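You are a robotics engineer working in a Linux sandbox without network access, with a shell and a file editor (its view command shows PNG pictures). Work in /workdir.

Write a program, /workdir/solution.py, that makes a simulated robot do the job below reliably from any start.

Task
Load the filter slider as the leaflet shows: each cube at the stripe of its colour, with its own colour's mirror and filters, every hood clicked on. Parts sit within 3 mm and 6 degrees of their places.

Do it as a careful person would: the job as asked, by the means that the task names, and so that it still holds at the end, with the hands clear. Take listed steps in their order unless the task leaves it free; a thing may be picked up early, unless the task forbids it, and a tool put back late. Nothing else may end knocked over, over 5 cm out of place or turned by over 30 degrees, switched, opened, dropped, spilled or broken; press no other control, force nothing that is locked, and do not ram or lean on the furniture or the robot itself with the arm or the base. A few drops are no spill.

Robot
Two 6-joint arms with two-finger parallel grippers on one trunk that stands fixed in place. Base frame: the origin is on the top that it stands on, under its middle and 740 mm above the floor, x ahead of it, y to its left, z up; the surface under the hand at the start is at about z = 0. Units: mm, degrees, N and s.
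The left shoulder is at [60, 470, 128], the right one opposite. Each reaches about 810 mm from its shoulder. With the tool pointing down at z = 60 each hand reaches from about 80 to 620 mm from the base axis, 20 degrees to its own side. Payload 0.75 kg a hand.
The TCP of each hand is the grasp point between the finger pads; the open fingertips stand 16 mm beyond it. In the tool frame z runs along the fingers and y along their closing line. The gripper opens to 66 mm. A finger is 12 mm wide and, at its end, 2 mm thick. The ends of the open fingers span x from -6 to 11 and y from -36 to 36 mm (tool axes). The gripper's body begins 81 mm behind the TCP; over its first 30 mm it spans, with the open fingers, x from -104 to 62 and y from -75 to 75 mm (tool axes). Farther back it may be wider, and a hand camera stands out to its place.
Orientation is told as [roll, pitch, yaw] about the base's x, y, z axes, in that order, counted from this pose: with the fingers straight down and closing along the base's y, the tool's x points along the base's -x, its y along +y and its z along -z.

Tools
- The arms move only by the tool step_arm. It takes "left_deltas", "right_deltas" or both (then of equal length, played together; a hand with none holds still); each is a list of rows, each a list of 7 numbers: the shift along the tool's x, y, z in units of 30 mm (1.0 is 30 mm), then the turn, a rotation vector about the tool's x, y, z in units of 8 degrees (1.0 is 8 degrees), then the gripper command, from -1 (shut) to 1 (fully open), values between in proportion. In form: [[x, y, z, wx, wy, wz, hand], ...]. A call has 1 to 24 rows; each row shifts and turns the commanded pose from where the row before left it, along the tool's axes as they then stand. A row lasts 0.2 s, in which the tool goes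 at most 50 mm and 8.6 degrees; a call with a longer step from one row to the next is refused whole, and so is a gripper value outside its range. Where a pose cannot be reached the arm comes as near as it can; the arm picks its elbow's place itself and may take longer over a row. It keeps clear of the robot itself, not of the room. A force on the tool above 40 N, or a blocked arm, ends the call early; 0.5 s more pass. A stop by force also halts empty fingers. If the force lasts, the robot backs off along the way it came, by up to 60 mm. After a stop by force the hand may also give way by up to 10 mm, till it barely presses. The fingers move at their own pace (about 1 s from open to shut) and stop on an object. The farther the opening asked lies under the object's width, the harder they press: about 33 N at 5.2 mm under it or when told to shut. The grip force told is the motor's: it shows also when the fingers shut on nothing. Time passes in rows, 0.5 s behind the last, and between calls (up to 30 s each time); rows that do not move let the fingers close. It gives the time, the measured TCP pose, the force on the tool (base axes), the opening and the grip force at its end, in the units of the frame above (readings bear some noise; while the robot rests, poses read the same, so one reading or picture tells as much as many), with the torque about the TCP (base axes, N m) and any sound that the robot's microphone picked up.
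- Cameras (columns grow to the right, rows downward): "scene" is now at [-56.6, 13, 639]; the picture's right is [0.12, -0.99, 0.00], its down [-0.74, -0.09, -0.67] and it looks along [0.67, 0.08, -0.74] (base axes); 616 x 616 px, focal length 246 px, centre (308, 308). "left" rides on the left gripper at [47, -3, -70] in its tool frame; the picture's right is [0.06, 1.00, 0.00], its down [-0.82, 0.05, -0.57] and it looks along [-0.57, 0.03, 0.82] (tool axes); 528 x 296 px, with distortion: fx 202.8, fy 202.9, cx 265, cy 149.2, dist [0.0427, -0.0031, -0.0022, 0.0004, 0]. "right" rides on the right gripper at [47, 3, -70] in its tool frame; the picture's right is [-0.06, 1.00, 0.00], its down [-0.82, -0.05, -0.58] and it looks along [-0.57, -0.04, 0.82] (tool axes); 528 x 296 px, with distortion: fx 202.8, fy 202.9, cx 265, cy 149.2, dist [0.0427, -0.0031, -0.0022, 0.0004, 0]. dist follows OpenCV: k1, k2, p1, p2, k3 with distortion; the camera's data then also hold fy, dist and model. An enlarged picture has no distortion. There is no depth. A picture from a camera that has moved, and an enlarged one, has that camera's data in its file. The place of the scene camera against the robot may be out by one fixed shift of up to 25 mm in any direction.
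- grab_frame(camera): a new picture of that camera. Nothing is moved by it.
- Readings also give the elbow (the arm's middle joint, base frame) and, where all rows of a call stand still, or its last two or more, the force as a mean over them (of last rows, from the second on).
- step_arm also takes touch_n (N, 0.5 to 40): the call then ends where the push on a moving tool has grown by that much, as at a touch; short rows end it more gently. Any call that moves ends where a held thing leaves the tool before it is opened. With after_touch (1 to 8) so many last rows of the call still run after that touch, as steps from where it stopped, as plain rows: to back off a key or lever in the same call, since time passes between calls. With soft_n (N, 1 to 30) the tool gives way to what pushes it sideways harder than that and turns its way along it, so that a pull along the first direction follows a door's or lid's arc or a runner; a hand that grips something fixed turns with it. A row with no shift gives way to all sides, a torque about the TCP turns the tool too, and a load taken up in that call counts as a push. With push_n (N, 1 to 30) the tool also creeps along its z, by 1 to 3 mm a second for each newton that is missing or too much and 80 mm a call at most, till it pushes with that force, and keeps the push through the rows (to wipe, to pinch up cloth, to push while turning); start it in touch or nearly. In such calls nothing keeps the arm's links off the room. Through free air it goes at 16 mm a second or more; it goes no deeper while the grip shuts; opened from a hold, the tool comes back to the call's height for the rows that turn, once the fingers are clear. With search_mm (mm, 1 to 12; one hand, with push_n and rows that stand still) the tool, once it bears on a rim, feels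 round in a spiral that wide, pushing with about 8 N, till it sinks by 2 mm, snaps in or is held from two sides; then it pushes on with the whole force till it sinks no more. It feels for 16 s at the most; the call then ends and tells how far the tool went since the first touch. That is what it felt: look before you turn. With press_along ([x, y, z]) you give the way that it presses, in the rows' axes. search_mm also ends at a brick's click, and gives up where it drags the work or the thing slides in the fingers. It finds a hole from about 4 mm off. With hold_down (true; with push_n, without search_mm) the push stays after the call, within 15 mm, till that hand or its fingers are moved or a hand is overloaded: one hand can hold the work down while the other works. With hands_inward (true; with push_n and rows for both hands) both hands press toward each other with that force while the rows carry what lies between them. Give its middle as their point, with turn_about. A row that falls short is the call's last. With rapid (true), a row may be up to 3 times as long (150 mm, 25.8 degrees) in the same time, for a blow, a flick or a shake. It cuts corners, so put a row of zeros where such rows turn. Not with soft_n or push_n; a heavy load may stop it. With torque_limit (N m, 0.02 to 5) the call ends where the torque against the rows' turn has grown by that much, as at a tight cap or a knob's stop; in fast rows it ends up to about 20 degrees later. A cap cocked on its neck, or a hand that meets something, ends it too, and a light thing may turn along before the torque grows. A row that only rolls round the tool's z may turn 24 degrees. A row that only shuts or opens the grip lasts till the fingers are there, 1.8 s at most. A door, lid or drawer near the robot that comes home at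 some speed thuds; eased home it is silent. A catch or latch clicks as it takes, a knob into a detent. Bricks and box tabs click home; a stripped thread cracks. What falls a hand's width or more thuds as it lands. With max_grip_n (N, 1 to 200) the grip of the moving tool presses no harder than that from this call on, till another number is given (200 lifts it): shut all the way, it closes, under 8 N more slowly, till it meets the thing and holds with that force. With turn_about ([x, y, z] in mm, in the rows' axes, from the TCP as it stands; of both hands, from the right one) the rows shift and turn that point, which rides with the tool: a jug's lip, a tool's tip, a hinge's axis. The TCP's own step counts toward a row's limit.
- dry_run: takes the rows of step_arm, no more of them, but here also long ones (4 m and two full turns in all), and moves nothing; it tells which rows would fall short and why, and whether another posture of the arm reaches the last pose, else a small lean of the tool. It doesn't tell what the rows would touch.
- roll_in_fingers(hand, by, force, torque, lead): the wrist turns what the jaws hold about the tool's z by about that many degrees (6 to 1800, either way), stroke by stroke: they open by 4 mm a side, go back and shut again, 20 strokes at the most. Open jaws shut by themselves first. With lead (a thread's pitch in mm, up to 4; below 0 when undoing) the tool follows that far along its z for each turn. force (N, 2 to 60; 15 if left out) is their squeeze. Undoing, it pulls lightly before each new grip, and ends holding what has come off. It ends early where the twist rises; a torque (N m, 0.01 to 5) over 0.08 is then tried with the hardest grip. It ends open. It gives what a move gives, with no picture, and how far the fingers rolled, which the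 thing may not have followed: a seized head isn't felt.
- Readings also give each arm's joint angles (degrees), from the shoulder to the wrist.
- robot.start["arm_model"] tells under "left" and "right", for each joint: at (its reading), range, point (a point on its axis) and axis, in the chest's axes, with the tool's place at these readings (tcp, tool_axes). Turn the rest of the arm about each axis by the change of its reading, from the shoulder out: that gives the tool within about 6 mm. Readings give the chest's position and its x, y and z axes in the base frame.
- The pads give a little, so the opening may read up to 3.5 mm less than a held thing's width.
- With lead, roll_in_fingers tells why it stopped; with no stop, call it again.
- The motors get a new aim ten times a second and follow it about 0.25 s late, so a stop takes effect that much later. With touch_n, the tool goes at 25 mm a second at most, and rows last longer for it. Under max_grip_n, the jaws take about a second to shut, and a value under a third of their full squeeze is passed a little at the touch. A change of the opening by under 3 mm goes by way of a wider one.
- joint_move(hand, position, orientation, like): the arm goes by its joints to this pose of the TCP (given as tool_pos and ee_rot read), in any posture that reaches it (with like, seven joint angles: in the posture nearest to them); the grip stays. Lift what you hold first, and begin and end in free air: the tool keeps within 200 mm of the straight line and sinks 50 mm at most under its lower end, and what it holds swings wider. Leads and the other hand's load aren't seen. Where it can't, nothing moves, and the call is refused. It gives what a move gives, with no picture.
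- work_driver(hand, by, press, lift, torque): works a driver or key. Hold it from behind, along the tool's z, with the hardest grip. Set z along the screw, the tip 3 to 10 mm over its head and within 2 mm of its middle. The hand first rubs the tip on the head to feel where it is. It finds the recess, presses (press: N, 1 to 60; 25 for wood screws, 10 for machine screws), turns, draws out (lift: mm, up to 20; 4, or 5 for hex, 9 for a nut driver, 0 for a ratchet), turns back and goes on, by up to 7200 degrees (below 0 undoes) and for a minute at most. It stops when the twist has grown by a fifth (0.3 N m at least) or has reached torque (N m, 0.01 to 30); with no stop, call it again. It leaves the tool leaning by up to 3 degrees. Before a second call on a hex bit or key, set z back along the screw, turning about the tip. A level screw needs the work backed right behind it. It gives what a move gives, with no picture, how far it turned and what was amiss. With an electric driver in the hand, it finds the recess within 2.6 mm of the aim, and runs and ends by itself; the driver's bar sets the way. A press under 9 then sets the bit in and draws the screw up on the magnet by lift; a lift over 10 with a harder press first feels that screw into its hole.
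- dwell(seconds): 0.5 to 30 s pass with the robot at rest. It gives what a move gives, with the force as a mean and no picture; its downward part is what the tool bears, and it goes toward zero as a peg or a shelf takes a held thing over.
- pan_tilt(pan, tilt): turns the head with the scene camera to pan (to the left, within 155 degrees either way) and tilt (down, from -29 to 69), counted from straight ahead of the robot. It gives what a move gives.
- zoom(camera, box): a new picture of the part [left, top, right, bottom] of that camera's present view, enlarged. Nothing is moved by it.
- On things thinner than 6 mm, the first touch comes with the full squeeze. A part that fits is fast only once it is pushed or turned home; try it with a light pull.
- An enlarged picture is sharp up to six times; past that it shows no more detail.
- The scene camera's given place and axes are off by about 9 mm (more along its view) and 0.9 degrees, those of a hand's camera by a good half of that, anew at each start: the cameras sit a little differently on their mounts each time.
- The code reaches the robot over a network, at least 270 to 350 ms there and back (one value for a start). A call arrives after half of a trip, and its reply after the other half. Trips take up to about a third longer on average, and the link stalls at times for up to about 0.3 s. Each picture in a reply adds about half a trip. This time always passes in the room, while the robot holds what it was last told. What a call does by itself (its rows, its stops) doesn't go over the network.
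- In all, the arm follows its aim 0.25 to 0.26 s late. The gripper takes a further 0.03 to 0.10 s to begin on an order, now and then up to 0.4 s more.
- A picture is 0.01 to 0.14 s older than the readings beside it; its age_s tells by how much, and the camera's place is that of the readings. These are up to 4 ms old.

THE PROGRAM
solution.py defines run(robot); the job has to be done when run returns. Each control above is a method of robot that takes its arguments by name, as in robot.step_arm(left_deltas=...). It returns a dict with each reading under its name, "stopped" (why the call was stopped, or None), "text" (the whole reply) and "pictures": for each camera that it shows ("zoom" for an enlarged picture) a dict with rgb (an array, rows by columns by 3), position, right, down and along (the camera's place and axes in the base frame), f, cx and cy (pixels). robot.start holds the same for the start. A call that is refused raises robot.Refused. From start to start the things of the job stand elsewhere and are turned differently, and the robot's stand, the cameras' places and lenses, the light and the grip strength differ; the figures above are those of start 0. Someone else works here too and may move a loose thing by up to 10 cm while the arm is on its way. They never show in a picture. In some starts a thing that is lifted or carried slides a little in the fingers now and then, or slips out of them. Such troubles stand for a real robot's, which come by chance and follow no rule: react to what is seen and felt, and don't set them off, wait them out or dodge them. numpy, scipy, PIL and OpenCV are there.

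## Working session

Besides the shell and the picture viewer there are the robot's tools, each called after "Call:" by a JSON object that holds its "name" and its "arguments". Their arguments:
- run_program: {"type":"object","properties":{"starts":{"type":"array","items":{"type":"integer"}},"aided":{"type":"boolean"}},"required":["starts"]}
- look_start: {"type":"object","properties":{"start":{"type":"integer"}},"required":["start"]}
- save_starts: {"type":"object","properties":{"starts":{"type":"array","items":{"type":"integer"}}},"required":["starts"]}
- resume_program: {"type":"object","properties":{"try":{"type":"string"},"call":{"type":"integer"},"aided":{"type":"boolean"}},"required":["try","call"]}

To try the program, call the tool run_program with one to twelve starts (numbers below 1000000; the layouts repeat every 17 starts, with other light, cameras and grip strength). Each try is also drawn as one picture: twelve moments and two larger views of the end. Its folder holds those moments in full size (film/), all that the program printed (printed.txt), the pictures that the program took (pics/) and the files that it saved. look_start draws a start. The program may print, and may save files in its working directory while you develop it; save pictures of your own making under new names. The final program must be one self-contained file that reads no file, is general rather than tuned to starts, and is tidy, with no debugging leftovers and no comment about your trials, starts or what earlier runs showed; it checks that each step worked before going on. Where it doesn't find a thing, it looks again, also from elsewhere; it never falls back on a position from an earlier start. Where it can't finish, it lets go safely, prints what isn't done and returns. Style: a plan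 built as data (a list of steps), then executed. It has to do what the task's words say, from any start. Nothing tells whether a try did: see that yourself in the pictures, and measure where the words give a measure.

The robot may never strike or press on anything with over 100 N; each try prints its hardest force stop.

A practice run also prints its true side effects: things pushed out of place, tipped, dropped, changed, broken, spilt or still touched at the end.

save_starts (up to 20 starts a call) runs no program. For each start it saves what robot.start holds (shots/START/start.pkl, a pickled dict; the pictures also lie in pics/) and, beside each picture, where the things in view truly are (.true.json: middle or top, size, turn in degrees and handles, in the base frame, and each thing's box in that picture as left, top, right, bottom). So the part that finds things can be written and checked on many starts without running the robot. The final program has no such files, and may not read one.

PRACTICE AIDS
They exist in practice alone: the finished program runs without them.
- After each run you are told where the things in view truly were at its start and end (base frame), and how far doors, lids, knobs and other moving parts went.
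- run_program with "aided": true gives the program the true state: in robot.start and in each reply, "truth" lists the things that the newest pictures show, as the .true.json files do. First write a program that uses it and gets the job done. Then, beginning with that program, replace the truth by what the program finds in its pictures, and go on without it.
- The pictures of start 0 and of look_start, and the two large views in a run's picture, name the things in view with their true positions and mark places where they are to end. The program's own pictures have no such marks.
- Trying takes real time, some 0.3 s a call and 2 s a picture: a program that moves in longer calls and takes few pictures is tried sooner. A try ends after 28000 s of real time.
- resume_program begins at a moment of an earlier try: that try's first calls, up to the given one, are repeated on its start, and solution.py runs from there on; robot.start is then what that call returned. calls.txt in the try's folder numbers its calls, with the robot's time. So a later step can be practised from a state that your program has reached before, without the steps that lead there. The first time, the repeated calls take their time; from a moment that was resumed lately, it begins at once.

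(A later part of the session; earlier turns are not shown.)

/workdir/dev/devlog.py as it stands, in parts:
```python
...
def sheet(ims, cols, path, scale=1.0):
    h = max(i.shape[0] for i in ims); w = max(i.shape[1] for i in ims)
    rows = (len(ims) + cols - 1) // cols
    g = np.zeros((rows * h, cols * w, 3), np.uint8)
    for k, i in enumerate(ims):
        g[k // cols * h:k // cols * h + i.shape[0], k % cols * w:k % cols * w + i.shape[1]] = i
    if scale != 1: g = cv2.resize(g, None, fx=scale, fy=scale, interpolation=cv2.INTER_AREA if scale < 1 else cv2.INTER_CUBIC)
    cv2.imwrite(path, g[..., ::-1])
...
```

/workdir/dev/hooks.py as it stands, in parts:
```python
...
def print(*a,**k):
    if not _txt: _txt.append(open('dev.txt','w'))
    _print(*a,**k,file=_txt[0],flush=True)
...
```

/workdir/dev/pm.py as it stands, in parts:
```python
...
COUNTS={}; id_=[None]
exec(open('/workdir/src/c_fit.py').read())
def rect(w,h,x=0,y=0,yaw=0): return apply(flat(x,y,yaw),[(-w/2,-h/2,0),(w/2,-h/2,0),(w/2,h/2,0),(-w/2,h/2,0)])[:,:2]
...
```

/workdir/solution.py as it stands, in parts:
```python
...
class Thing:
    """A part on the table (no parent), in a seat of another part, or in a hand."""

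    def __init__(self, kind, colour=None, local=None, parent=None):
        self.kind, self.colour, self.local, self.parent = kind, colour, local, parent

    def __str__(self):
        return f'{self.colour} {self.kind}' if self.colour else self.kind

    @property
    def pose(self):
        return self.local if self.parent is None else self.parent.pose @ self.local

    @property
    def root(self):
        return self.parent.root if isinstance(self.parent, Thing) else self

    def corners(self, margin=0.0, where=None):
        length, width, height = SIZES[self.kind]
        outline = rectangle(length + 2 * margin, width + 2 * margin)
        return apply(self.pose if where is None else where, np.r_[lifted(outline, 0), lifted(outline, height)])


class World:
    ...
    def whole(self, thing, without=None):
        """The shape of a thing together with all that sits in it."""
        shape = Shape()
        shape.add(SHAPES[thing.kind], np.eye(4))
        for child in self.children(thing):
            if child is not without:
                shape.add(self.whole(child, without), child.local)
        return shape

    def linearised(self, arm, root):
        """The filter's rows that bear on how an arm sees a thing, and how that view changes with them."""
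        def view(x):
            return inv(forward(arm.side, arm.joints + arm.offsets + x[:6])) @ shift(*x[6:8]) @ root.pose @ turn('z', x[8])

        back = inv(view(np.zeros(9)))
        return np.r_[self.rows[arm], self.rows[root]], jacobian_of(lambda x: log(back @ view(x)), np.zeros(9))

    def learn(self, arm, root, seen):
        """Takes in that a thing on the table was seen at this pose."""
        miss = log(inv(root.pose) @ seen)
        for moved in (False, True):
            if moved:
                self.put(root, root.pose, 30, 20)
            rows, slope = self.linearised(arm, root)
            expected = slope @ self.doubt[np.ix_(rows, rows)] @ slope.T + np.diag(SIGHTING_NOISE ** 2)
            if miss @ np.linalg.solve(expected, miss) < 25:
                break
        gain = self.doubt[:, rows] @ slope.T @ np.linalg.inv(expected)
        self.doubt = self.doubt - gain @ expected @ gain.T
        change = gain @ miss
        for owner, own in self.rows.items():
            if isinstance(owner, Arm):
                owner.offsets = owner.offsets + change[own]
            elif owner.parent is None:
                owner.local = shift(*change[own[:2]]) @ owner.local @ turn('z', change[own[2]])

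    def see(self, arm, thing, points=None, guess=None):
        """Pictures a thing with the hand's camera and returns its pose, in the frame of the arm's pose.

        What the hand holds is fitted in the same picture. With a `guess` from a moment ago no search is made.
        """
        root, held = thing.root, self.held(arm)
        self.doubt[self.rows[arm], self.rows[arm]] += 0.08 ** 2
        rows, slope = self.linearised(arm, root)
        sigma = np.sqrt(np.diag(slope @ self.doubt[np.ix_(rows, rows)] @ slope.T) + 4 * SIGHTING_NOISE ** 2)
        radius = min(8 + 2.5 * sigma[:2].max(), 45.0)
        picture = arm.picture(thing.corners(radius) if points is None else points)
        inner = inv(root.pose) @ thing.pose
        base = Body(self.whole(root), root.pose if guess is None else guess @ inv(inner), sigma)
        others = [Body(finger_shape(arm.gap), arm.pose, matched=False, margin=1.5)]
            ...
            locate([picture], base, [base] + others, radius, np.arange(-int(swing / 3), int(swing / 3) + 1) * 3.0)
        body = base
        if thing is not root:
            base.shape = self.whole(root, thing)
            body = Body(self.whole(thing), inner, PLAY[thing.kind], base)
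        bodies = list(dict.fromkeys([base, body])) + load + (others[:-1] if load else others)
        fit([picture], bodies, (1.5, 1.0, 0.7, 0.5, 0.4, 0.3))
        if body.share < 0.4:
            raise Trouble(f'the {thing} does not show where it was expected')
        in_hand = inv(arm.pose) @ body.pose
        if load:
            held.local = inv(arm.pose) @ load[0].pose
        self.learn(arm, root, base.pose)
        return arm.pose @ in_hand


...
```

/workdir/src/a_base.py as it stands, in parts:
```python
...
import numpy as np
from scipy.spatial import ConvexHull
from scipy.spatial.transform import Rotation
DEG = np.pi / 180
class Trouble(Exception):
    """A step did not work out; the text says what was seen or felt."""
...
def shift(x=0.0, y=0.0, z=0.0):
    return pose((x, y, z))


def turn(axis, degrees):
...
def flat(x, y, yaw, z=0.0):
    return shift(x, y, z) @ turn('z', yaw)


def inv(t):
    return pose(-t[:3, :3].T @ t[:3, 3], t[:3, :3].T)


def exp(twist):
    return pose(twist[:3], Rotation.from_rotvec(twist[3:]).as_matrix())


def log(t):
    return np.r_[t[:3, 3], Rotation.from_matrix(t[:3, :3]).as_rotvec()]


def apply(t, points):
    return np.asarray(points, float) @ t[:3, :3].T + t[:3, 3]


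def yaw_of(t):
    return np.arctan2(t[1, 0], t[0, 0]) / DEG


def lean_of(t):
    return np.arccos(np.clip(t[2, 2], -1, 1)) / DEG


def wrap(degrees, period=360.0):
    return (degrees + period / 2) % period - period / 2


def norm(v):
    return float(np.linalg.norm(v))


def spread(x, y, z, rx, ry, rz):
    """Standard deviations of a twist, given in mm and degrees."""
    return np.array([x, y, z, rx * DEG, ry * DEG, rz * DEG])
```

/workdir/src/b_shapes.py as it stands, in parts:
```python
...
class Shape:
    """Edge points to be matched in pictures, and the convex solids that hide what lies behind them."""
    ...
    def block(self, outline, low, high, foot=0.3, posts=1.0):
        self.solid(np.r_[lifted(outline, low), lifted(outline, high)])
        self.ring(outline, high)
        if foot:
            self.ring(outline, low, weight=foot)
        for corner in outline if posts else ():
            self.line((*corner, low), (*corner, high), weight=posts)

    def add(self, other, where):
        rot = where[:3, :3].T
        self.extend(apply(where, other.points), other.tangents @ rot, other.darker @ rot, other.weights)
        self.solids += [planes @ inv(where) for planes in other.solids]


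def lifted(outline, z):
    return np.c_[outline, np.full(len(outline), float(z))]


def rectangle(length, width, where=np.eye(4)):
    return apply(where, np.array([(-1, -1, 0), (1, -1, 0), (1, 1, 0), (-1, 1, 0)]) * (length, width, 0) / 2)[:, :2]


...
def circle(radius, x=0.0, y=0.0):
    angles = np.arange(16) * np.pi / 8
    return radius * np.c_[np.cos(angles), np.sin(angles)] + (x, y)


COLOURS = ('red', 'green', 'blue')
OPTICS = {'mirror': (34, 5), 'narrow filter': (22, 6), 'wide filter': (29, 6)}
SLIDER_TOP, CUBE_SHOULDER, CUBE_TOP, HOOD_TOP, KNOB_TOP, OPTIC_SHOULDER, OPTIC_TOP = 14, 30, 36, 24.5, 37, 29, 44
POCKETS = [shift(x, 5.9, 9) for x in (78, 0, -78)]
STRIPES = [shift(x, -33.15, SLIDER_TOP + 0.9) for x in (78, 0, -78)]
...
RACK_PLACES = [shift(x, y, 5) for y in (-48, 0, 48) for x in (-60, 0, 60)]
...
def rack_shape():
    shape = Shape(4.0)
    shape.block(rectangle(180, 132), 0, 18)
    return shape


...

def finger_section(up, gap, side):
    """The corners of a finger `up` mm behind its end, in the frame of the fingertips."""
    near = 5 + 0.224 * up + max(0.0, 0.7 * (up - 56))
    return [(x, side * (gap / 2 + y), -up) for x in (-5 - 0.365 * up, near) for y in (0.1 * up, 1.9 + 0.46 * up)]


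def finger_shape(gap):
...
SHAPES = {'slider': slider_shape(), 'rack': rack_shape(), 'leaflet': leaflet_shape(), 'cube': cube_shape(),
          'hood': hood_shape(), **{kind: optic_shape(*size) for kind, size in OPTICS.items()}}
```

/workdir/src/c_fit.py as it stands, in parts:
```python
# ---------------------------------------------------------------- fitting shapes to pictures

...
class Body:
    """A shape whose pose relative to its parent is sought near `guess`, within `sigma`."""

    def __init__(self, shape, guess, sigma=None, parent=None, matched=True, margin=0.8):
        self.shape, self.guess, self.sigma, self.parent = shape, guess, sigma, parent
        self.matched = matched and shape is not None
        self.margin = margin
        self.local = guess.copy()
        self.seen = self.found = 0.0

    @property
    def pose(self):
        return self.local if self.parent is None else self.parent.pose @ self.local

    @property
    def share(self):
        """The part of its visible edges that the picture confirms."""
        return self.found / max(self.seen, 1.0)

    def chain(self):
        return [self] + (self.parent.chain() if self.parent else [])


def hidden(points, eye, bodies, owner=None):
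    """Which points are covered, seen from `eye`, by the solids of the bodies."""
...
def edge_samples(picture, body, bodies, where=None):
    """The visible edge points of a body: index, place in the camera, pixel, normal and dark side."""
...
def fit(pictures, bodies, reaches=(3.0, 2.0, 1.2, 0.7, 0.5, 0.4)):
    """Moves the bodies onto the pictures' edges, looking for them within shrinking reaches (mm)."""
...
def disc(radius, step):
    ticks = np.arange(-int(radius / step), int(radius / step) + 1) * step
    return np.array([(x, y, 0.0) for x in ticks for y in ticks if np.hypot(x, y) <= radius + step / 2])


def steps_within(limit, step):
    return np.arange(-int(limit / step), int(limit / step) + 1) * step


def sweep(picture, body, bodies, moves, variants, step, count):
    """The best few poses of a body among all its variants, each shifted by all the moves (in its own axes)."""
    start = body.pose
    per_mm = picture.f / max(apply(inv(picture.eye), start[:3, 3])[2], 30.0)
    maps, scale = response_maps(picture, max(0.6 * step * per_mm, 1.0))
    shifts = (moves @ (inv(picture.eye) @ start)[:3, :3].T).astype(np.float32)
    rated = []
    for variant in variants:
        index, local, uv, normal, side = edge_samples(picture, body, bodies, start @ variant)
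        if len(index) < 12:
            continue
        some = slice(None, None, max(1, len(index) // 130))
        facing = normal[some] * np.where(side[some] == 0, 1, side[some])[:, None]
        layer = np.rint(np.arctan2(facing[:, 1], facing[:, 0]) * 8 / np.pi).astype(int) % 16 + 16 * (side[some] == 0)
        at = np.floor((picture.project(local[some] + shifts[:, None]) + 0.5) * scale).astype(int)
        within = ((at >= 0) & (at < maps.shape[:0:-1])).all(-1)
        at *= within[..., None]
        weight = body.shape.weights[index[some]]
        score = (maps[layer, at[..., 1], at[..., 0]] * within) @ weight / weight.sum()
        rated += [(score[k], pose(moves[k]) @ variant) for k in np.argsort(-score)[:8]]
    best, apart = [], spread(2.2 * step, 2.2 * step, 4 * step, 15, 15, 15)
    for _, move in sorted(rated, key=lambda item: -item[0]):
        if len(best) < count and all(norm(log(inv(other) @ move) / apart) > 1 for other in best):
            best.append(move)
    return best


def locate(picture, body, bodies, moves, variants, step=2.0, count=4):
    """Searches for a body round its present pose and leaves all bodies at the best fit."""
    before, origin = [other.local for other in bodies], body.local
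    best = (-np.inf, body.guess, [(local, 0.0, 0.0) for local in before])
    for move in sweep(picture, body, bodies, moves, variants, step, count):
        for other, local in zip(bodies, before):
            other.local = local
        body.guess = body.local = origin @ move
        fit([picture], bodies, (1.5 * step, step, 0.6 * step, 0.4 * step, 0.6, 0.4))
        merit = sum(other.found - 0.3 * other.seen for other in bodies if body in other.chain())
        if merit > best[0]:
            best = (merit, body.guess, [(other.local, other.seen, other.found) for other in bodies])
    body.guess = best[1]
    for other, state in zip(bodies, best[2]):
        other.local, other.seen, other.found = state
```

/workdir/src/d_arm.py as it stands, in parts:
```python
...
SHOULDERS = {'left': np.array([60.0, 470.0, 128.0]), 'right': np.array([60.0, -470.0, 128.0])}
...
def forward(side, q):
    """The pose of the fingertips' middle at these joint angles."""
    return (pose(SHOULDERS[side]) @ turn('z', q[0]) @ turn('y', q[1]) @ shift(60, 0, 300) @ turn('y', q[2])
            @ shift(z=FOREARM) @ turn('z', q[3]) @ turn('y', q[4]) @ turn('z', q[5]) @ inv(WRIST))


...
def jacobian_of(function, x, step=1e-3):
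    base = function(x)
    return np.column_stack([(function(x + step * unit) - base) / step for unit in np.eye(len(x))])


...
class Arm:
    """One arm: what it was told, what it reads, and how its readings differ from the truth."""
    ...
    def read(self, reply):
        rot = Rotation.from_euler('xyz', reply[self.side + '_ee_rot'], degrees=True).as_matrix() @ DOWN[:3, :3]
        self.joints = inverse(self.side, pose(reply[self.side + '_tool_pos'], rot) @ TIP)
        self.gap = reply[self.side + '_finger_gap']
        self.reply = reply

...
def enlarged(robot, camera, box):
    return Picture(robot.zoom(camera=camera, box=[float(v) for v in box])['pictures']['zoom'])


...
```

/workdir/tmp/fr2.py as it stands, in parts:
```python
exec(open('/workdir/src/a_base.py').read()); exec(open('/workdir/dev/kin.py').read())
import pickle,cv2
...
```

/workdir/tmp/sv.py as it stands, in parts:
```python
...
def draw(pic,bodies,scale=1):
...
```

```bash
cd /workdir && python - <<'E'
p='src/c_fit.py'; s=open(p).read()
a=s.index("    shifts = (moves @"); b=s.index("    best, apart = []")
s=s[:a]+'''    maps = np.pad(maps, ((0, 0), (1, 1), (1, 1)))
    shifts = (moves @ (inv(picture.eye) @ start)[:3, :3].T).astype(np.float32)
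    middle = ((picture.centre + 0.5) * scale + 1).astype(np.float32)
    rated = []
    for variant in variants:
        index, local, uv, normal, side = edge_samples(picture, body, bodies, start @ variant)
        if len(index) < 12:
            continue
        some = slice(None, None, max(1, len(index) // 100))
        facing = normal[some] * np.where(side[some] == 0, 1, side[some])[:, None]
        layer = np.rint(np.arctan2(facing[:, 1], facing[:, 0]) * 8 / np.pi).astype(int) % 16 + 16 * (side[some] == 0)
        x, y, z = (local[some, k].astype(np.float32) + shifts[:, k, None] for k in range(3))
        zoom = np.float32(picture.f * scale) / np.maximum(z, 1)
        column = np.clip(x * zoom + middle[0], 0, maps.shape[2] - 1).astype(int)
        row = np.clip(y * zoom + middle[1], 0, maps.shape[1] - 1).astype(int)
        weight = body.shape.weights[index[some]]
        score = maps.take((layer * maps.shape[1] + row) * maps.shape[2] + column) @ weight / weight.sum()
        rated += [(score[k], pose(moves[k]) @ variant) for k in np.argsort(-score)[:8]]
'''+s[b:]
open(p,'w').write(s)
p='src/b_shapes.py'; s=open(p).read()
s=s.replace('''def finger_section(''','''def robot_shape():
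    """The camera's post and the arms' bases."""
    shape = Shape(8.0)
    for x, y, radius, height in ((0, 0, 25, 560), (0, 0, 55, 20), (60, 470, 105, 25), (60, -470, 105, 25),
                                 (60, 470, 70, 170), (60, -470, 70, 170)):
        shape.block(circle(radius, x, y), 0, height)
    return shape


def finger_section(''')
open(p,'w').write(s)
E
cat > src/e_world.py <<'E'
# ---------------------------------------------------------------- the things and where they are

SIZES = {'slider': (292, 84, 26), 'rack': (180, 132, 49), 'leaflet': (330, 422, 264), 'cube': (56, 56, CUBE_TOP),
         'hood': (56, 56, KNOB_TOP), **{kind: (*size, OPTIC_TOP) for kind, size in OPTICS.items()}}
SEAT_PLAY = {'cube': spread(0.6, 0.6, 0.4, 0.5, 0.5, 1.2), 'hood': spread(0.6, 0.6, 0.6, 0.7, 0.7, 1.2),
             **{kind: spread(0.6, 0.6, 0.5, 1.5, 1.2, 1.5) for kind in OPTICS}}
GRIP_PLAY = spread(1.2, 0.5, 1.5, 2.0, 3.0, 1.2)
SIGHTING_NOISE = spread(0.7, 0.7, 0.9, 0.4, 0.4, 0.4)
STANDING, FALLEN = spread(4, 4, 0.1, 0.05, 0.05, 1.5), spread(4, 4, 4, 5, 5, 5)
CLEAR_VIEW = 0.5


class Thing:
    """A part on the table (no parent), in a seat of another part, or in a hand."""

    def __init__(self, kind, colour=None, local=None, parent=None):
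        self.kind, self.colour, self.local, self.parent = kind, colour, local, parent
        self.lost = local is None

    def __str__(self):
        return f'{self.colour} {self.kind}' if self.colour else self.kind

    @property
    def pose(self):
        return self.local if self.parent is None else self.parent.pose @ self.local

    @property
    def root(self):
        return self.parent.root if isinstance(self.parent, Thing) else self

    @property
    def standing(self):
        return lean_of(self.pose) < 2 and abs(self.pose[2, 3]) < 2

    def corners(self, margin=0.0, where=None):
        length, width, height = SIZES[self.kind]
        outline = rectangle(length + 2 * margin, width + 2 * margin)
        return apply(self.pose if where is None else where, np.r_[lifted(outline, 0), lifted(outline, height)])


class World:
    """The things and the arms, with a Kalman filter over the arms' joint offsets and the things' poses.

    `chart` is the frame in which the scene camera sees the table; the filter learns how far that is out.
    """

    def __init__(self, robot):
        self.robot = robot
        self.arms = [Arm(robot, side) for side in SHOULDERS]
        self.slider, self.rack, self.leaflet = (Thing(kind) for kind in ('slider', 'rack', 'leaflet'))
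        self.things = [self.slider, self.rack, self.leaflet]
        self.things += [Thing('cube', colour) for colour in COLOURS] + [Thing('hood') for _ in COLOURS]
        self.pockets = {}
        self.chart = Thing('chart', local=np.eye(4))
        self.rows = {owner: np.arange(6) + 6 * k for k, owner in enumerate([*self.arms, self.chart])}
        self.doubt = np.diag(np.r_[np.full(12, 1.8), spread(15, 12, 0, 0, 0, 0.8)] ** 2)

    def put(self, thing, where, sigma, charted=False):
        """Notes that a thing is loose on the table, about at this pose (if `charted`, in the chart's frame)."""
        if thing not in self.rows:
            self.rows[thing] = len(self.doubt) + np.arange(6)
            self.doubt = np.pad(self.doubt, (0, 6))
        thing.parent, thing.local, thing.lost = None, self.chart.local @ where if charted else where, False
        rows, chart = self.rows[thing], self.rows[self.chart]
        tie = jacobian_of(lambda x: log(inv(where) @ exp(x) @ where), np.zeros(6), 1e-6) * charted
        self.doubt[rows] = tie @ self.doubt[chart]
        self.doubt[:, rows] = self.doubt[:, chart] @ tie.T
        self.doubt[rows, rows] += sigma ** 2

    def named(self, kind, colour=None):
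        return [thing for thing in self.things if (thing.kind, thing.colour) == (kind, colour)]

    def children(self, parent):
        return [thing for thing in self.things if thing.parent is parent]

    def held(self, arm):
        return next(iter(self.children(arm)), None)

    def loose(self):
        return [thing for thing in self.things if thing.parent is None and not thing.lost]

    def whole(self, thing, without=None):
        """The shape of a thing together with all that sits in it."""
        shape = Shape()
        shape.add(SHAPES[thing.kind], np.eye(4))
        for child in self.children(thing):
            if child is not without:
                shape.add(self.whole(child, without), child.local)
        return shape

    def linearised(self, arm, root):
        """The filter's rows that bear on how an arm sees a thing, and how that view changes with them."""
        def view(x):
            return inv(forward(arm.side, arm.joints + arm.offsets + x[:6])) @ root.pose @ exp(x[6:])

        back, rows = inv(view(np.zeros(12))), np.r_[self.rows[arm], self.rows[root]]
        slope = jacobian_of(lambda x: log(back @ view(x)), np.zeros(12), 1e-5)
        return rows, slope, slope @ self.doubt[np.ix_(rows, rows)] @ slope.T + np.diag(SIGHTING_NOISE ** 2)

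    def unsure(self, arm, thing):
        """The standard deviations of where an arm will find a thing."""
        return np.sqrt(np.diag(self.linearised(arm, thing.root)[2]))

    def learn(self, arm, root, seen):
        """Takes in that a thing on the table was seen at this pose."""
        miss = log(inv(root.pose) @ seen)
        rows, slope, expected = self.linearised(arm, root)
        if miss @ np.linalg.solve(expected, miss) > 25:
            self.put(root, root.pose, 6 * (STANDING if root.standing else FALLEN))
            rows, slope, expected = self.linearised(arm, root)
        gain = self.doubt[:, rows] @ slope.T @ np.linalg.inv(expected)
        self.doubt = self.doubt - gain @ expected @ gain.T
        change = gain @ miss
        for owner, own in self.rows.items():
            if isinstance(owner, Arm):
                owner.offsets = owner.offsets + change[own]
            elif owner.parent is None:
                owner.local = owner.local @ exp(change[own])

    def see_held(self, arm, picture):
        """Fits what a hand holds, searching between the fingers if it has slid there."""
        thing = self.held(arm)
        fingers = Body(finger_shape(arm.gap), arm.pose, matched=False, margin=1.5)
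        body = Body(SHAPES[thing.kind], thing.pose, GRIP_PLAY)
        fit([picture], [body, fingers], (2.5, 1.5, 1.0, 0.6))
        if body.share < 0.7:
            slid = Body(body.shape, thing.pose, GRIP_PLAY)
            moves = apply(turn('x', 90), disc(14, 1.5)) @ thing.local[:3, :3]
            swings = [inv(thing.local) @ turn('y', angle) @ thing.local for angle in steps_within(32, 4)]
            locate(picture, slid, [slid, fingers], moves, swings, 1.5)
            body = max(body, slid, key=lambda option: option.merit)
        if body.share < 0.4:
            raise Trouble(f'the {thing} does not show between the fingers')
        thing.local = inv(arm.pose) @ body.pose
        return Body(body.shape, body.pose, GRIP_PLAY, margin=1.5)

    def see(self, arm, thing, points=None, guess=None, play=1.0):
        """Pictures a thing with the hand's camera and returns its pose, in the frame of the arm's pose.

        What the hand holds is fitted in the same picture. With a `guess` from a moment ago no search is made.
        A seated thing may be off its last place in the seat by `play` times the usual.
        """
        root, held = thing.root, self.held(arm)
        self.doubt[self.rows[arm], self.rows[arm]] += 0.08 ** 2
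        sigma = self.unsure(arm, thing) + SIGHTING_NOISE
        radius = 8 + 2.5 * sigma[:2].max()
        picture = arm.picture(thing.corners(radius) if points is None else points)
        inner = inv(root.pose) @ thing.pose
        base = Body(self.whole(root), root.pose if guess is None else guess @ inv(inner), sigma)
        others = [Body(finger_shape(arm.gap), arm.pose, matched=False, margin=1.5)]
        others += [Body(self.whole(other), other.pose, matched=False, margin=3.0) for other in self.loose()
                   if other is not root and norm((other.pose - thing.pose)[:2, 3]) < 220 and radius < 30]
        load = [self.see_held(arm, picture)] if held else []
        if guess is None:
            variants = [flat(0, 0, yaw, lift) for yaw in steps_within(2.5 * sigma[5] / DEG, 3.0)
                        for lift in steps_within(2.5 * sigma[2], 10.0)]
            cover = [Body(body.shape, body.pose, matched=False, margin=2.0) for body in load]
            step = 2.0 if radius < 30 else 3.0
            locate(picture, base, [base] + others + cover, disc(radius, step), variants, step)
        bodies = [base]
        if thing is not root:
            base.shape = self.whole(root, thing)
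            bodies.append(Body(self.whole(thing), inner, play * SEAT_PLAY[thing.kind], base))
        fit([picture], bodies + load + others, (1.5 * play, 0.7 + 0.3 * play, 0.7, 0.5, 0.4, 0.3))
        share = sum(body.found for body in bodies) / max(sum(body.seen for body in bodies), 30.0)
        if share < CLEAR_VIEW or (guess is None and bodies[-1].share < 0.4):
            raise Trouble(f'the {thing} does not show where it was expected')
        in_hand = inv(arm.pose) @ bodies[-1].pose
        if held:
            held.local = inv(arm.pose) @ load[0].pose
        if play > 1:
            thing.local = thing.local @ inv(inner) @ bodies[-1].local
        self.learn(arm, root, base.pose)
        return arm.pose @ in_hand
E
cat > src/f_survey.py <<'E'
# ---------------------------------------------------------------- the view from the scene camera

TABLE = np.stack(np.meshgrid(np.arange(30.0, 720, 3), np.arange(-620.0, 620, 3), indexing='ij'), -1)
ROBOT = Body(robot_shape(), np.eye(4), matched=False, margin=12.0)
SEARCH_AREAS = {'slider': ((270, 80), 240, np.arange(0, 360, 5)), 'rack': ((320, 320), 270, np.arange(0, 180, 5)),
                'leaflet': ((500, 100), 330, steps_within(30, 3))}


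def overview(robot):
    """The table in one large picture, pieced together from enlarged ones brought to the same brightness."""
    whole = robot.grab_frame(camera='scene')['pictures']['scene']['rgb']
    side, tiles = len(whole) // 4, []
    for top, left in itertools.product(range(side, 4 * side, side), range(0, 4 * side, side)):
        tile = enlarged(robot, 'scene', (left, top, left + side, top + side))
        small = cv2.resize(tile.rgb, (side, side), interpolation=cv2.INTER_AREA) + 1.0
        part = whole[top:top + side, left:left + side] + 1.0
        usable = np.maximum(small, part).max(2) < 245
        tile.rgb = cv2.convertScaleAbs(tile.rgb, alpha=np.median((part / small)[usable]) if usable.any() else 1.0)
        tiles.append(tile)
    picture = tiles[0]
    picture.rgb = np.vstack([np.hstack([tile.rgb for tile in tiles[k:k + 4]]) for k in (0, 4, 8)])
    picture.size = np.array(picture.rgb.shape[1::-1])
    return picture


def tints(rgb):
    """How far red, green and blue each stand out above the other two; over 1 counts as that colour."""
    return rgb / (np.maximum(np.roll(rgb, 1, -1), np.roll(rgb, 2, -1)) + 5) / (1.3, 1.1, 1.1)


def rack_with_tabs():
    shape, tab = rack_shape(), Shape(4.0)
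    tab.block(rectangle(16, 6), 13, OPTIC_TOP, foot=0)
    for place in RACK_PLACES:
        shape.add(tab, place)
    return shape


class Survey:
    """One look at the whole table, which puts all that is loose on the chart."""

    def __init__(self, world, eye):
        self.world = world
        self.picture = overview(world.robot)
        self.picture.eye = self.picture.told if eye is None else eye
        self.found = {}
        for thing in [thing for thing in world.things if thing.parent is None]:
            body = self.stays(thing) or (self.fixture(thing) if thing.kind in SEARCH_AREAS else self.part(thing))
            thing.lost = body is None
            if body:
                self.found[thing] = body
                if eye is None and thing.kind != 'leaflet':
                    self.level()
        for thing, body in self.found.items():
            where = body.pose
            if lean_of(where) < 4 and abs(where[2, 3]) < 8:
                world.put(thing, flat(*where[:2, 3], yaw_of(where)), STANDING, charted=True)
            else:
                world.put(thing, where, FALLEN, charted=True)

    def covers(self):
        return [ROBOT] + [Body(body.shape, body.pose, matched=False, margin=2.0) for body in self.found.values()]

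    def search(self, thing, where, radius, variants, step, shape=None):
        body = Body(shape or self.world.whole(thing), where, spread(9, 9, 9, 1, 1, 4))
        reach = radius + max(SIZES[thing.kind]) * 0.75
        part = self.picture.part(where[:3, 3] + np.array(list(itertools.product((-reach, reach), repeat=3))))
        locate(part, body, [body] + self.covers(), disc(radius, step), variants, step, 5)
        taken = any(norm(body.pose[:3, 3] - other.pose[:3, 3]) < 20 for other in self.found.values())
        return body if body.share > 0.6 and body.seen > 30 and not taken else None

    def stays(self, thing):
        """The thing, if it is still where it was."""
        if thing.lost or not thing.standing:
            return None
        body = self.search(thing, inv(self.world.chart.local) @ thing.pose, 9, [np.eye(4)], 3.0)
        return body if body and body.share > 0.75 else None

    def fixture(self, thing):
        middle, radius, yaws = SEARCH_AREAS[thing.kind]
        if thing.local is not None:
            last = inv(self.world.chart.local) @ thing.pose
            middle, radius, yaws = last[:2, 3], 140, yaw_of(last) + steps_within(60, 4)
        shape = rack_with_tabs() if thing.local is None and thing.kind == 'rack' else None
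        return self.search(thing, shift(*middle), radius, [turn('z', yaw) for yaw in yaws], 7.0, shape)

    def spots(self, colour, size, height):
        """Places, best first, where a patch about `size` mm wide has this colour (None: is dark)."""
        points = np.dstack([TABLE, np.full(TABLE.shape[:2], height)])
        rgb = self.picture.colours(points)
        tint = tints(rgb)
        if colour:
            mask = tint[..., COLOURS.index(colour)] > 1
        else:
            mask = (rgb.max(-1) < 0.5 * np.median(rgb.max(-1))) & (tint.max(-1) < 1)
        mask[mask] = ~hidden(points[mask], self.picture.eye[:3, 3], self.covers())
        filled = cv2.GaussianBlur(mask.astype(np.float32), (0, 0), size / 9)
        for _ in range(5):
            best = np.unravel_index(filled.argmax(), filled.shape)
            if filled[best] > 0.2:
                yield TABLE[best]
            filled[np.linalg.norm(TABLE - TABLE[best], axis=-1) < 0.8 * size] = 0

    def part(self, thing):
        yaws = np.arange(0, 90 if thing.kind == 'hood' else 360, 7.5)
        for spot in self.spots(thing.colour, 56, 22.0):
            body = self.search(thing, shift(*spot), 24, [turn('z', yaw) for yaw in yaws], 3.0)
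            if body:
                return body
        return None

    def level(self):
        """Corrects the camera's height and tilt so that what was found stands on the table."""
        eye = self.picture.eye[:3, 3]
        table = Body(None, pose(eye), spread(0.01, 0.01, 15, 1, 1, 0.001))
        bodies = []
        for body in self.found.values():
            foot = eye + (body.pose[:3, 3] - eye) * eye[2] / (eye[2] - body.pose[2, 3])
            bodies.append(Body(body.shape, flat(*(foot - eye)[:2], yaw_of(body.pose), -eye[2]),
                               spread(20, 20, 0.05, 0.01, 0.01, 3), table))
        fit([self.picture], [table] + bodies, (6, 4, 2.5, 1.5, 1.0, 0.7))
        back = pose(eye) @ inv(table.pose)
        self.picture.eye = back @ self.picture.eye
        for body, levelled in zip(self.found.values(), bodies):
            body.local = back @ levelled.pose

    def shares(self, points):
        """How much of these points is red, green and blue."""
        return (tints(self.picture.colours(points)) > 1).mean(0)

    def read_colours(self):
        """Reads the stripes' colours, and which optic stands in which place of the rack."""
        world = self.world
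        line = np.outer(np.linspace(-22, 22, 89), (1, 0, 0))
        stripes = [self.shares(apply(self.found[world.slider].pose @ stripe, 0.8 * line)) for stripe in STRIPES]
        for k, colour in zip(*linear_sum_assignment(stripes, maximize=True)):
            world.pockets[COLOURS[colour]] = POCKETS[k]
        rack = self.found[world.rack].pose
        widths = np.array([self.shares(apply(rack @ place, line + (0, 0, 26))) for place in RACK_PLACES])
        colours = linear_sum_assignment(np.repeat(widths, 3, axis=1), maximize=True)[1] // 3
        for k, colour in enumerate(COLOURS):
            places = sorted(np.flatnonzero(colours == k), key=lambda place: widths[place, k])
            for place, kind in zip(places, sorted(OPTICS, key=OPTICS.get)):
                world.things.append(Thing(kind, colour, RACK_PLACES[place], world.rack))
        return np.array(stripes), widths
E
python - <<'E'
p='/workdir/src/a_base.py'; s=open(p).read(); s=s.replace('from scipy.spatial import','from scipy.optimize import linear_sum_assignment\nfrom scipy.spatial import',1); open(p,'w').write(s)
p='/workdir/src/c_fit.py'; s=open(p).read()
s=s.replace('''    def chain(self):''','''    @property
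    def merit(self):
        return self.found - 0.3 * self.seen

    def chain(self):''').replace("sum(other.found - 0.3 * other.seen for other in bodies if body in other.chain())","sum(other.merit for other in bodies if body in other.chain())")
open(p,'w').write(s)
E
cat >> tmp/sv.py <<'E'
class Fake:
    def __init__(s,n): s.start,s.z,s.g=load(n)
    def grab_frame(s,camera): return s.g[0][2]
    def zoom(s,camera,box):
        for e in s.z:
            if list(e[1]['box'])==[int(v) for v in box]: return e[2]
        p=dict(s.z[0][2]['pictures']['zoom']); l,t,r,b=[int(v) for v in box]
        p['rgb']=cv2.resize(s.g[0][2]['pictures']['scene']['rgb'][t:b,l:r],(616,616),interpolation=cv2.INTER_CUBIC); return {'pictures':{'zoom':p}}
E
cat > tmp/sv2.py <<'E'
exec(open('/workdir/tmp/sv.py').read())
import time,pickle
for s in map(int,sys.argv[1:]):
    r=Fake(s); w=World(r); t0=time.time(); S=Survey(w,None); st,wd=S.read_colours(); tr=r.g[0][2]['truth']; dt=time.time()-t0
    err=[]
    for t in w.things:
        if t.lost: print('LOST',t); continue
        if t.kind in ('rack','leaflet'): continue
        nm={'slider':'filter slider','cube':'filter cube','hood':'light hood'}.get(t.kind,t.kind)
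        P=t.pose@shift(13*(t.kind=='slider'))
        c=min([u for u in tr if u['name']==nm],key=lambda u:norm(P[:2,3]-u['centre'][:2]))
        err.append([*(P[:2,3]-c['centre'][:2]),wrap(yaw_of(P)-c['yaw'],{'hood':90,'cube':360,'slider':360}.get(t.kind,180))])
    err=np.array(err); m=np.median(err,0)
    W=np.sort(wd,0)[-3:]*44
    print(s,'%.0fs'%dt,'off',m,'dev',np.abs(err-m).max(0),'shares',np.array([b.share*10 for b in S.found.values()]).round().astype(int),'stripes',st.max(1).min().round(2),'gaps',np.diff(W,axis=0).min(1),'leaf',w.leaflet.pose[:2,3].round(),''.join(t.colour[0]+t.kind[0] for t in sorted(w.children(w.rack),key=lambda t:(t.local[1,3],t.local[0,3]))),flush=True)
    pickle.dump(([(t.kind,t.colour,t.local,t.parent is not None) for t in w.things],w.pockets),open('/workdir/tmp/map%d.pkl'%s,'wb'))
E
export OMP_NUM_THREADS=1; (python tmp/sv2.py 100 101 102 103 104 105 106 107 108 > tmp/o1 2>&1 &  python tmp/sv2.py 109 110 111 112 113 114 115 116 > tmp/o2 2>&1; wait); cat tmp/o1 tmp/o2
```

```text
Traceback (most recent call last):
  File "/workdir/tmp/sv2.py", line 4, in <module>
    r=Fake(s); w=World(r); t0=time.time(); S=Survey(w,None); st,wd=S.read_colours(); tr=r.g[0][2]['truth']; dt=time.time()-t0
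                                                                   ~~~~~~~~~~~~~~^^
  File "<string>", line 1021, in read_colours
KeyError: <__main__.Thing object at 0x7f5e66be7a10>
Traceback (most recent call last):
  File "/workdir/tmp/sv2.py", line 4, in <module>
    r=Fake(s); w=World(r); t0=time.time(); S=Survey(w,None); st,wd=S.read_colours(); tr=r.g[0][2]['truth']; dt=time.time()-t0
                                                                   ~~~~~~~~~~~~~~^^
  File "<string>", line 1021, in read_colours
KeyError: <__main__.Thing object at 0x7fa1d345ba10>
```

```bash
cd /workdir && python - <<'E'
exec(open('/workdir/tmp/sv.py').read())
_l=locate
def locate(p,b,*a):
    _l(p,b,*a); print(p.size,b.pose[:3,3],yaw_of(b.pose),b.found,b.seen)
r=Fake(100); w=World(r); S=Survey(w,None)
E
```

```text
[2464 1848] [270.  80.   0.] 0.0 0.0 0.0
[1799 1735] [213.8 233.7 -11. ] 118.84053057652574 183.10000000000002 242.40000000000003
[2464 1848] [505.7  37.3   0.4] 6.477156084855475 135.0 135.0
[297 258] [ 359.6 -300.1   -0.8] -94.72376779052405 218.2 224.2
[317 283] [ 252.  -232.7   -0.3] 11.575861998135727 143.79999999999998 147.79999999999998
[365 274] [ 287.5 -420.7   -2. ] 0.06696125895064187 260.5 265.5
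[362 276] [ 275.1 -406.8   -1.2] 0.06718470930677199 93.5 207.5
[362 276] [ 275.1 -406.8   -1.2] 0.06718470930677199 93.5 207.5
```

```bash
cd /workdir && sed -i 's/(0, 0, 25, 560), (0, 0, 55, 20)/(0, 0, 30, 200), (0, 0, 60, 25)/' src/b_shapes.py && export OMP_NUM_THREADS=1; (python tmp/sv2.py 100 101 102 103 104 105 106 107 108 > tmp/o1 2>&1 &  python tmp/sv2.py 109 110 111 112 113 114 115 116 > tmp/o2 2>&1; wait); cat tmp/o1 tmp/o2
```

```text
100 20s off [-19.8  -0.3  -0.2] dev [4.4 2.  1. ] shares [10  8 10  9 10 10 10 10 10] stripes 1.0 gaps [6.9 4. ] leaf [504.  35.] gmrngwbnbwrmrwbmgn
LOST hood
LOST hood
LOST hood
101 26s off [ -5.9 -21.1   0.1] dev [22.9 73.6  0.8] shares [10  8 10 10 10  9] stripes 1.0 gaps [4.4 1.5] leaf [464.  66.] gwrngnbnbwrwrmbmgm
102 22s off [-16.3  -5.7  -0.8] dev [331.8 306.8  28.5] shares [10  8 10 10  9 10 10  6 10] stripes 1.0 gaps [5.4 3.5] leaf [521. 176.] gmrngwbnbwrmrwbmgn
103 26s off [ 1.  -9.   0.5] dev [4.  1.  0.5] shares [10  8 10  9 10 10 10 10 10] stripes 1.0 gaps [6.4 3.5] leaf [437. 149.] gmrngwbnbwrmrwbmgn
104 19s off [ 6.4 16.8 -0.1] dev [2.8 0.9 0.6] shares [10  7 10 10 10 10 10 10 10] stripes 1.0 gaps [6.4 2.5] leaf [430. -37.] gmrngwbnbwrmrwbmgn
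105 19s off [2.8 3.  0.9] dev [10.7  3.7  0.7] shares [10  8 10 10  9 10 10 10 10] stripes 1.0 gaps [6.9 4. ] leaf [493.  -4.] gmrngwbnbwrmrwbmgn
106 23s off [-8.3  6.9 -0.7] dev [2.1 1.8 0.7] shares [10  7 10  9 10  9 10 10 10] stripes 1.0 gaps [5.9 3. ] leaf [457. 152.] gmrngwbnbwrmrwbmgn
LOST hood
107 25s off [-7.1 -9.9 -0.8] dev [11.5  4.8  0.7] shares [10  7 10 10 10 10 10 10] stripes 1.0 gaps [5.4 2.5] leaf [575.  51.] gmrngwbnbwrmrwbmgn
LOST hood
LOST hood
LOST hood
108 25s off [-24.7   1.8   1.5] dev [11.7  2.4  0.8] shares [10  7 10  9 10 10] stripes 1.0 gaps [4.9 2.5] leaf [341. 275.] gmrngwbnbwrmrwbmgn
LOST hood
109 28s off [-6.4 -9.8 -0. ] dev [1.7 1.  0.7] shares [10  8 10  9  9  9 10 10] stripes 1.0 gaps [5.9 3. ] leaf [417. 190.] gmrngwbnbwrmrwbmgn
110 19s off [-18.3 -11.8  -0.6] dev [4.8 1.3 0.5] shares [10  8 10 10  9 10  9 10  9] stripes 1.0 gaps [5.9 2.5] leaf [574. -54.] gmrngwbnbwrmrwbmgn
111 20s off [ 1.8 -0.8  0.2] dev [5.4 1.2 0.8] shares [ 9  7 10  9 10  9 10 10 10] stripes 0.0 gaps [4.4 2.5] leaf [497.  71.] gmrngwbnbwrmrwbmgn
112 19s off [-17.9  12.1   0.9] dev [12.   2.3  0.5] shares [10  7 10  9 10  9  9 10  9] stripes 1.0 gaps [6.4 4. ] leaf [447.   8.] gmrngwbnbwrmrwbmgn
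LOST hood
LOST hood
LOST hood
113 25s off [-7.4 -2.4 -0.8] dev [41.2 74.6  0.7] shares [10  7 10 10 10  8] stripes 1.0 gaps [2.5 0.5] leaf [377. 115.] gwrngnbnbwrwrmbmgm
114 23s off [ 4.4 -4.4  0. ] dev [2.5 0.6 0.8] shares [10  8 10  9 10 10 10 10 10] stripes 1.0 gaps [5.9 4. ] leaf [585.  26.] gmrngwbnbwrmrwbmgn
115 22s off [-0.  -3.   0.6] dev [4.1 1.9 0.8] shares [10  8 10  9 10  9 10 10 10] stripes 1.0 gaps [5.9 4. ] leaf [574.  67.] gmrngwbnbwrmrwbmgn
116 21s off [-1.8 -2.  -0. ] dev [3.  1.9 0.5] shares [10  7 10  9 10  9 10  9 10] stripes 1.0 gaps [4.9 3.5] leaf [508.   1.] gmrngwbnbwrmrwbmgn
```

```bash
cd /workdir && cat > tmp/sv3.py <<'E'
exec(open('/workdir/tmp/sv.py').read())
ims=[]
for s in (105,108,101):
    r=Fake(s); w=World(r); S=Survey(w,None)
    points=np.dstack([TABLE,np.full(TABLE.shape[:2],22.)]); rgb=S.picture.colours(points); tint=tints(rgb)
    mask=(rgb.max(-1)<.5*np.median(rgb.max(-1)))&(tint.max(-1)<1); mask[mask]=~hidden(points[mask],S.picture.eye[:3,3],[ROBOT])
    im=rgb.astype(np.uint8); im[mask]=(255,0,255); ims.append(im[::-1,::-1])
    b=S.found[w.rack]; p=S.picture.part(w.rack.corners(25,b.pose)); ims.append(draw(p,[b],1.2))
    print([(str(t),b.pose[:3,3],round(b.share,2)) for t,b in S.found.items()])
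dl.sheet(ims,2,'/workdir/tmp/a.png',1.3)
E
python tmp/sv3.py
```

```text
[('slider', array([222.5,  21.9,  -0. ]), np.float64(1.0)), ('rack', array([322.5, 283. ,  -0. ]), np.float64(0.78)), ('leaflet', array([492.8,  -4.1,   0. ]), np.float64(1.0)), ('red cube', array([ 215.4, -188.7,   -0. ]), np.float64(0.97)), ('green cube', array([ 304.5, -381.4,   -0. ]), np.float64(0.91)), ('blue cube', array([ 198.7, -335.4,   -0. ]), np.float64(0.99)), ('hood', array([ 425.8, -169.1,   -0. ]), np.float64(0.98)), ('hood', array([ 400.2, -314.1,   -0. ]), np.float64(0.98)), ('hood', array([ 530.9, -340.3,   -0. ]), np.float64(1.0))]
[('slider', array([168.8, 180. ,  -0. ]), np.float64(0.99)), ('rack', array([227.9, 424.8,  -0. ]), np.float64(0.75)), ('leaflet', array([340.6, 274.5,   0. ]), np.float64(1.0)), ('red cube', array([183.2, -40.2,  -0. ]), np.float64(0.91)), ('green cube', array([ 376. , -283.8,    0. ]), np.float64(0.98)), ('blue cube', array([ 238.2, -205.1,   -0. ]), np.float64(0.98))]
[('slider', array([254.9,  41.3,  -0. ]), np.float64(0.99)), ('rack', array([202.1, 288.9,  -0. ]), np.float64(0.78)), ('leaflet', array([464.2,  66.4,   0. ]), np.float64(1.0)), ('red cube', array([ 319.4, -199.6,   -0. ]), np.float64(0.97)), ('green cube', array([ 229.7, -325. ,   -0. ]), np.float64(0.96)), ('blue cube', array([ 166.1, -173.4,   -0. ]), np.float64(0.86))]
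```

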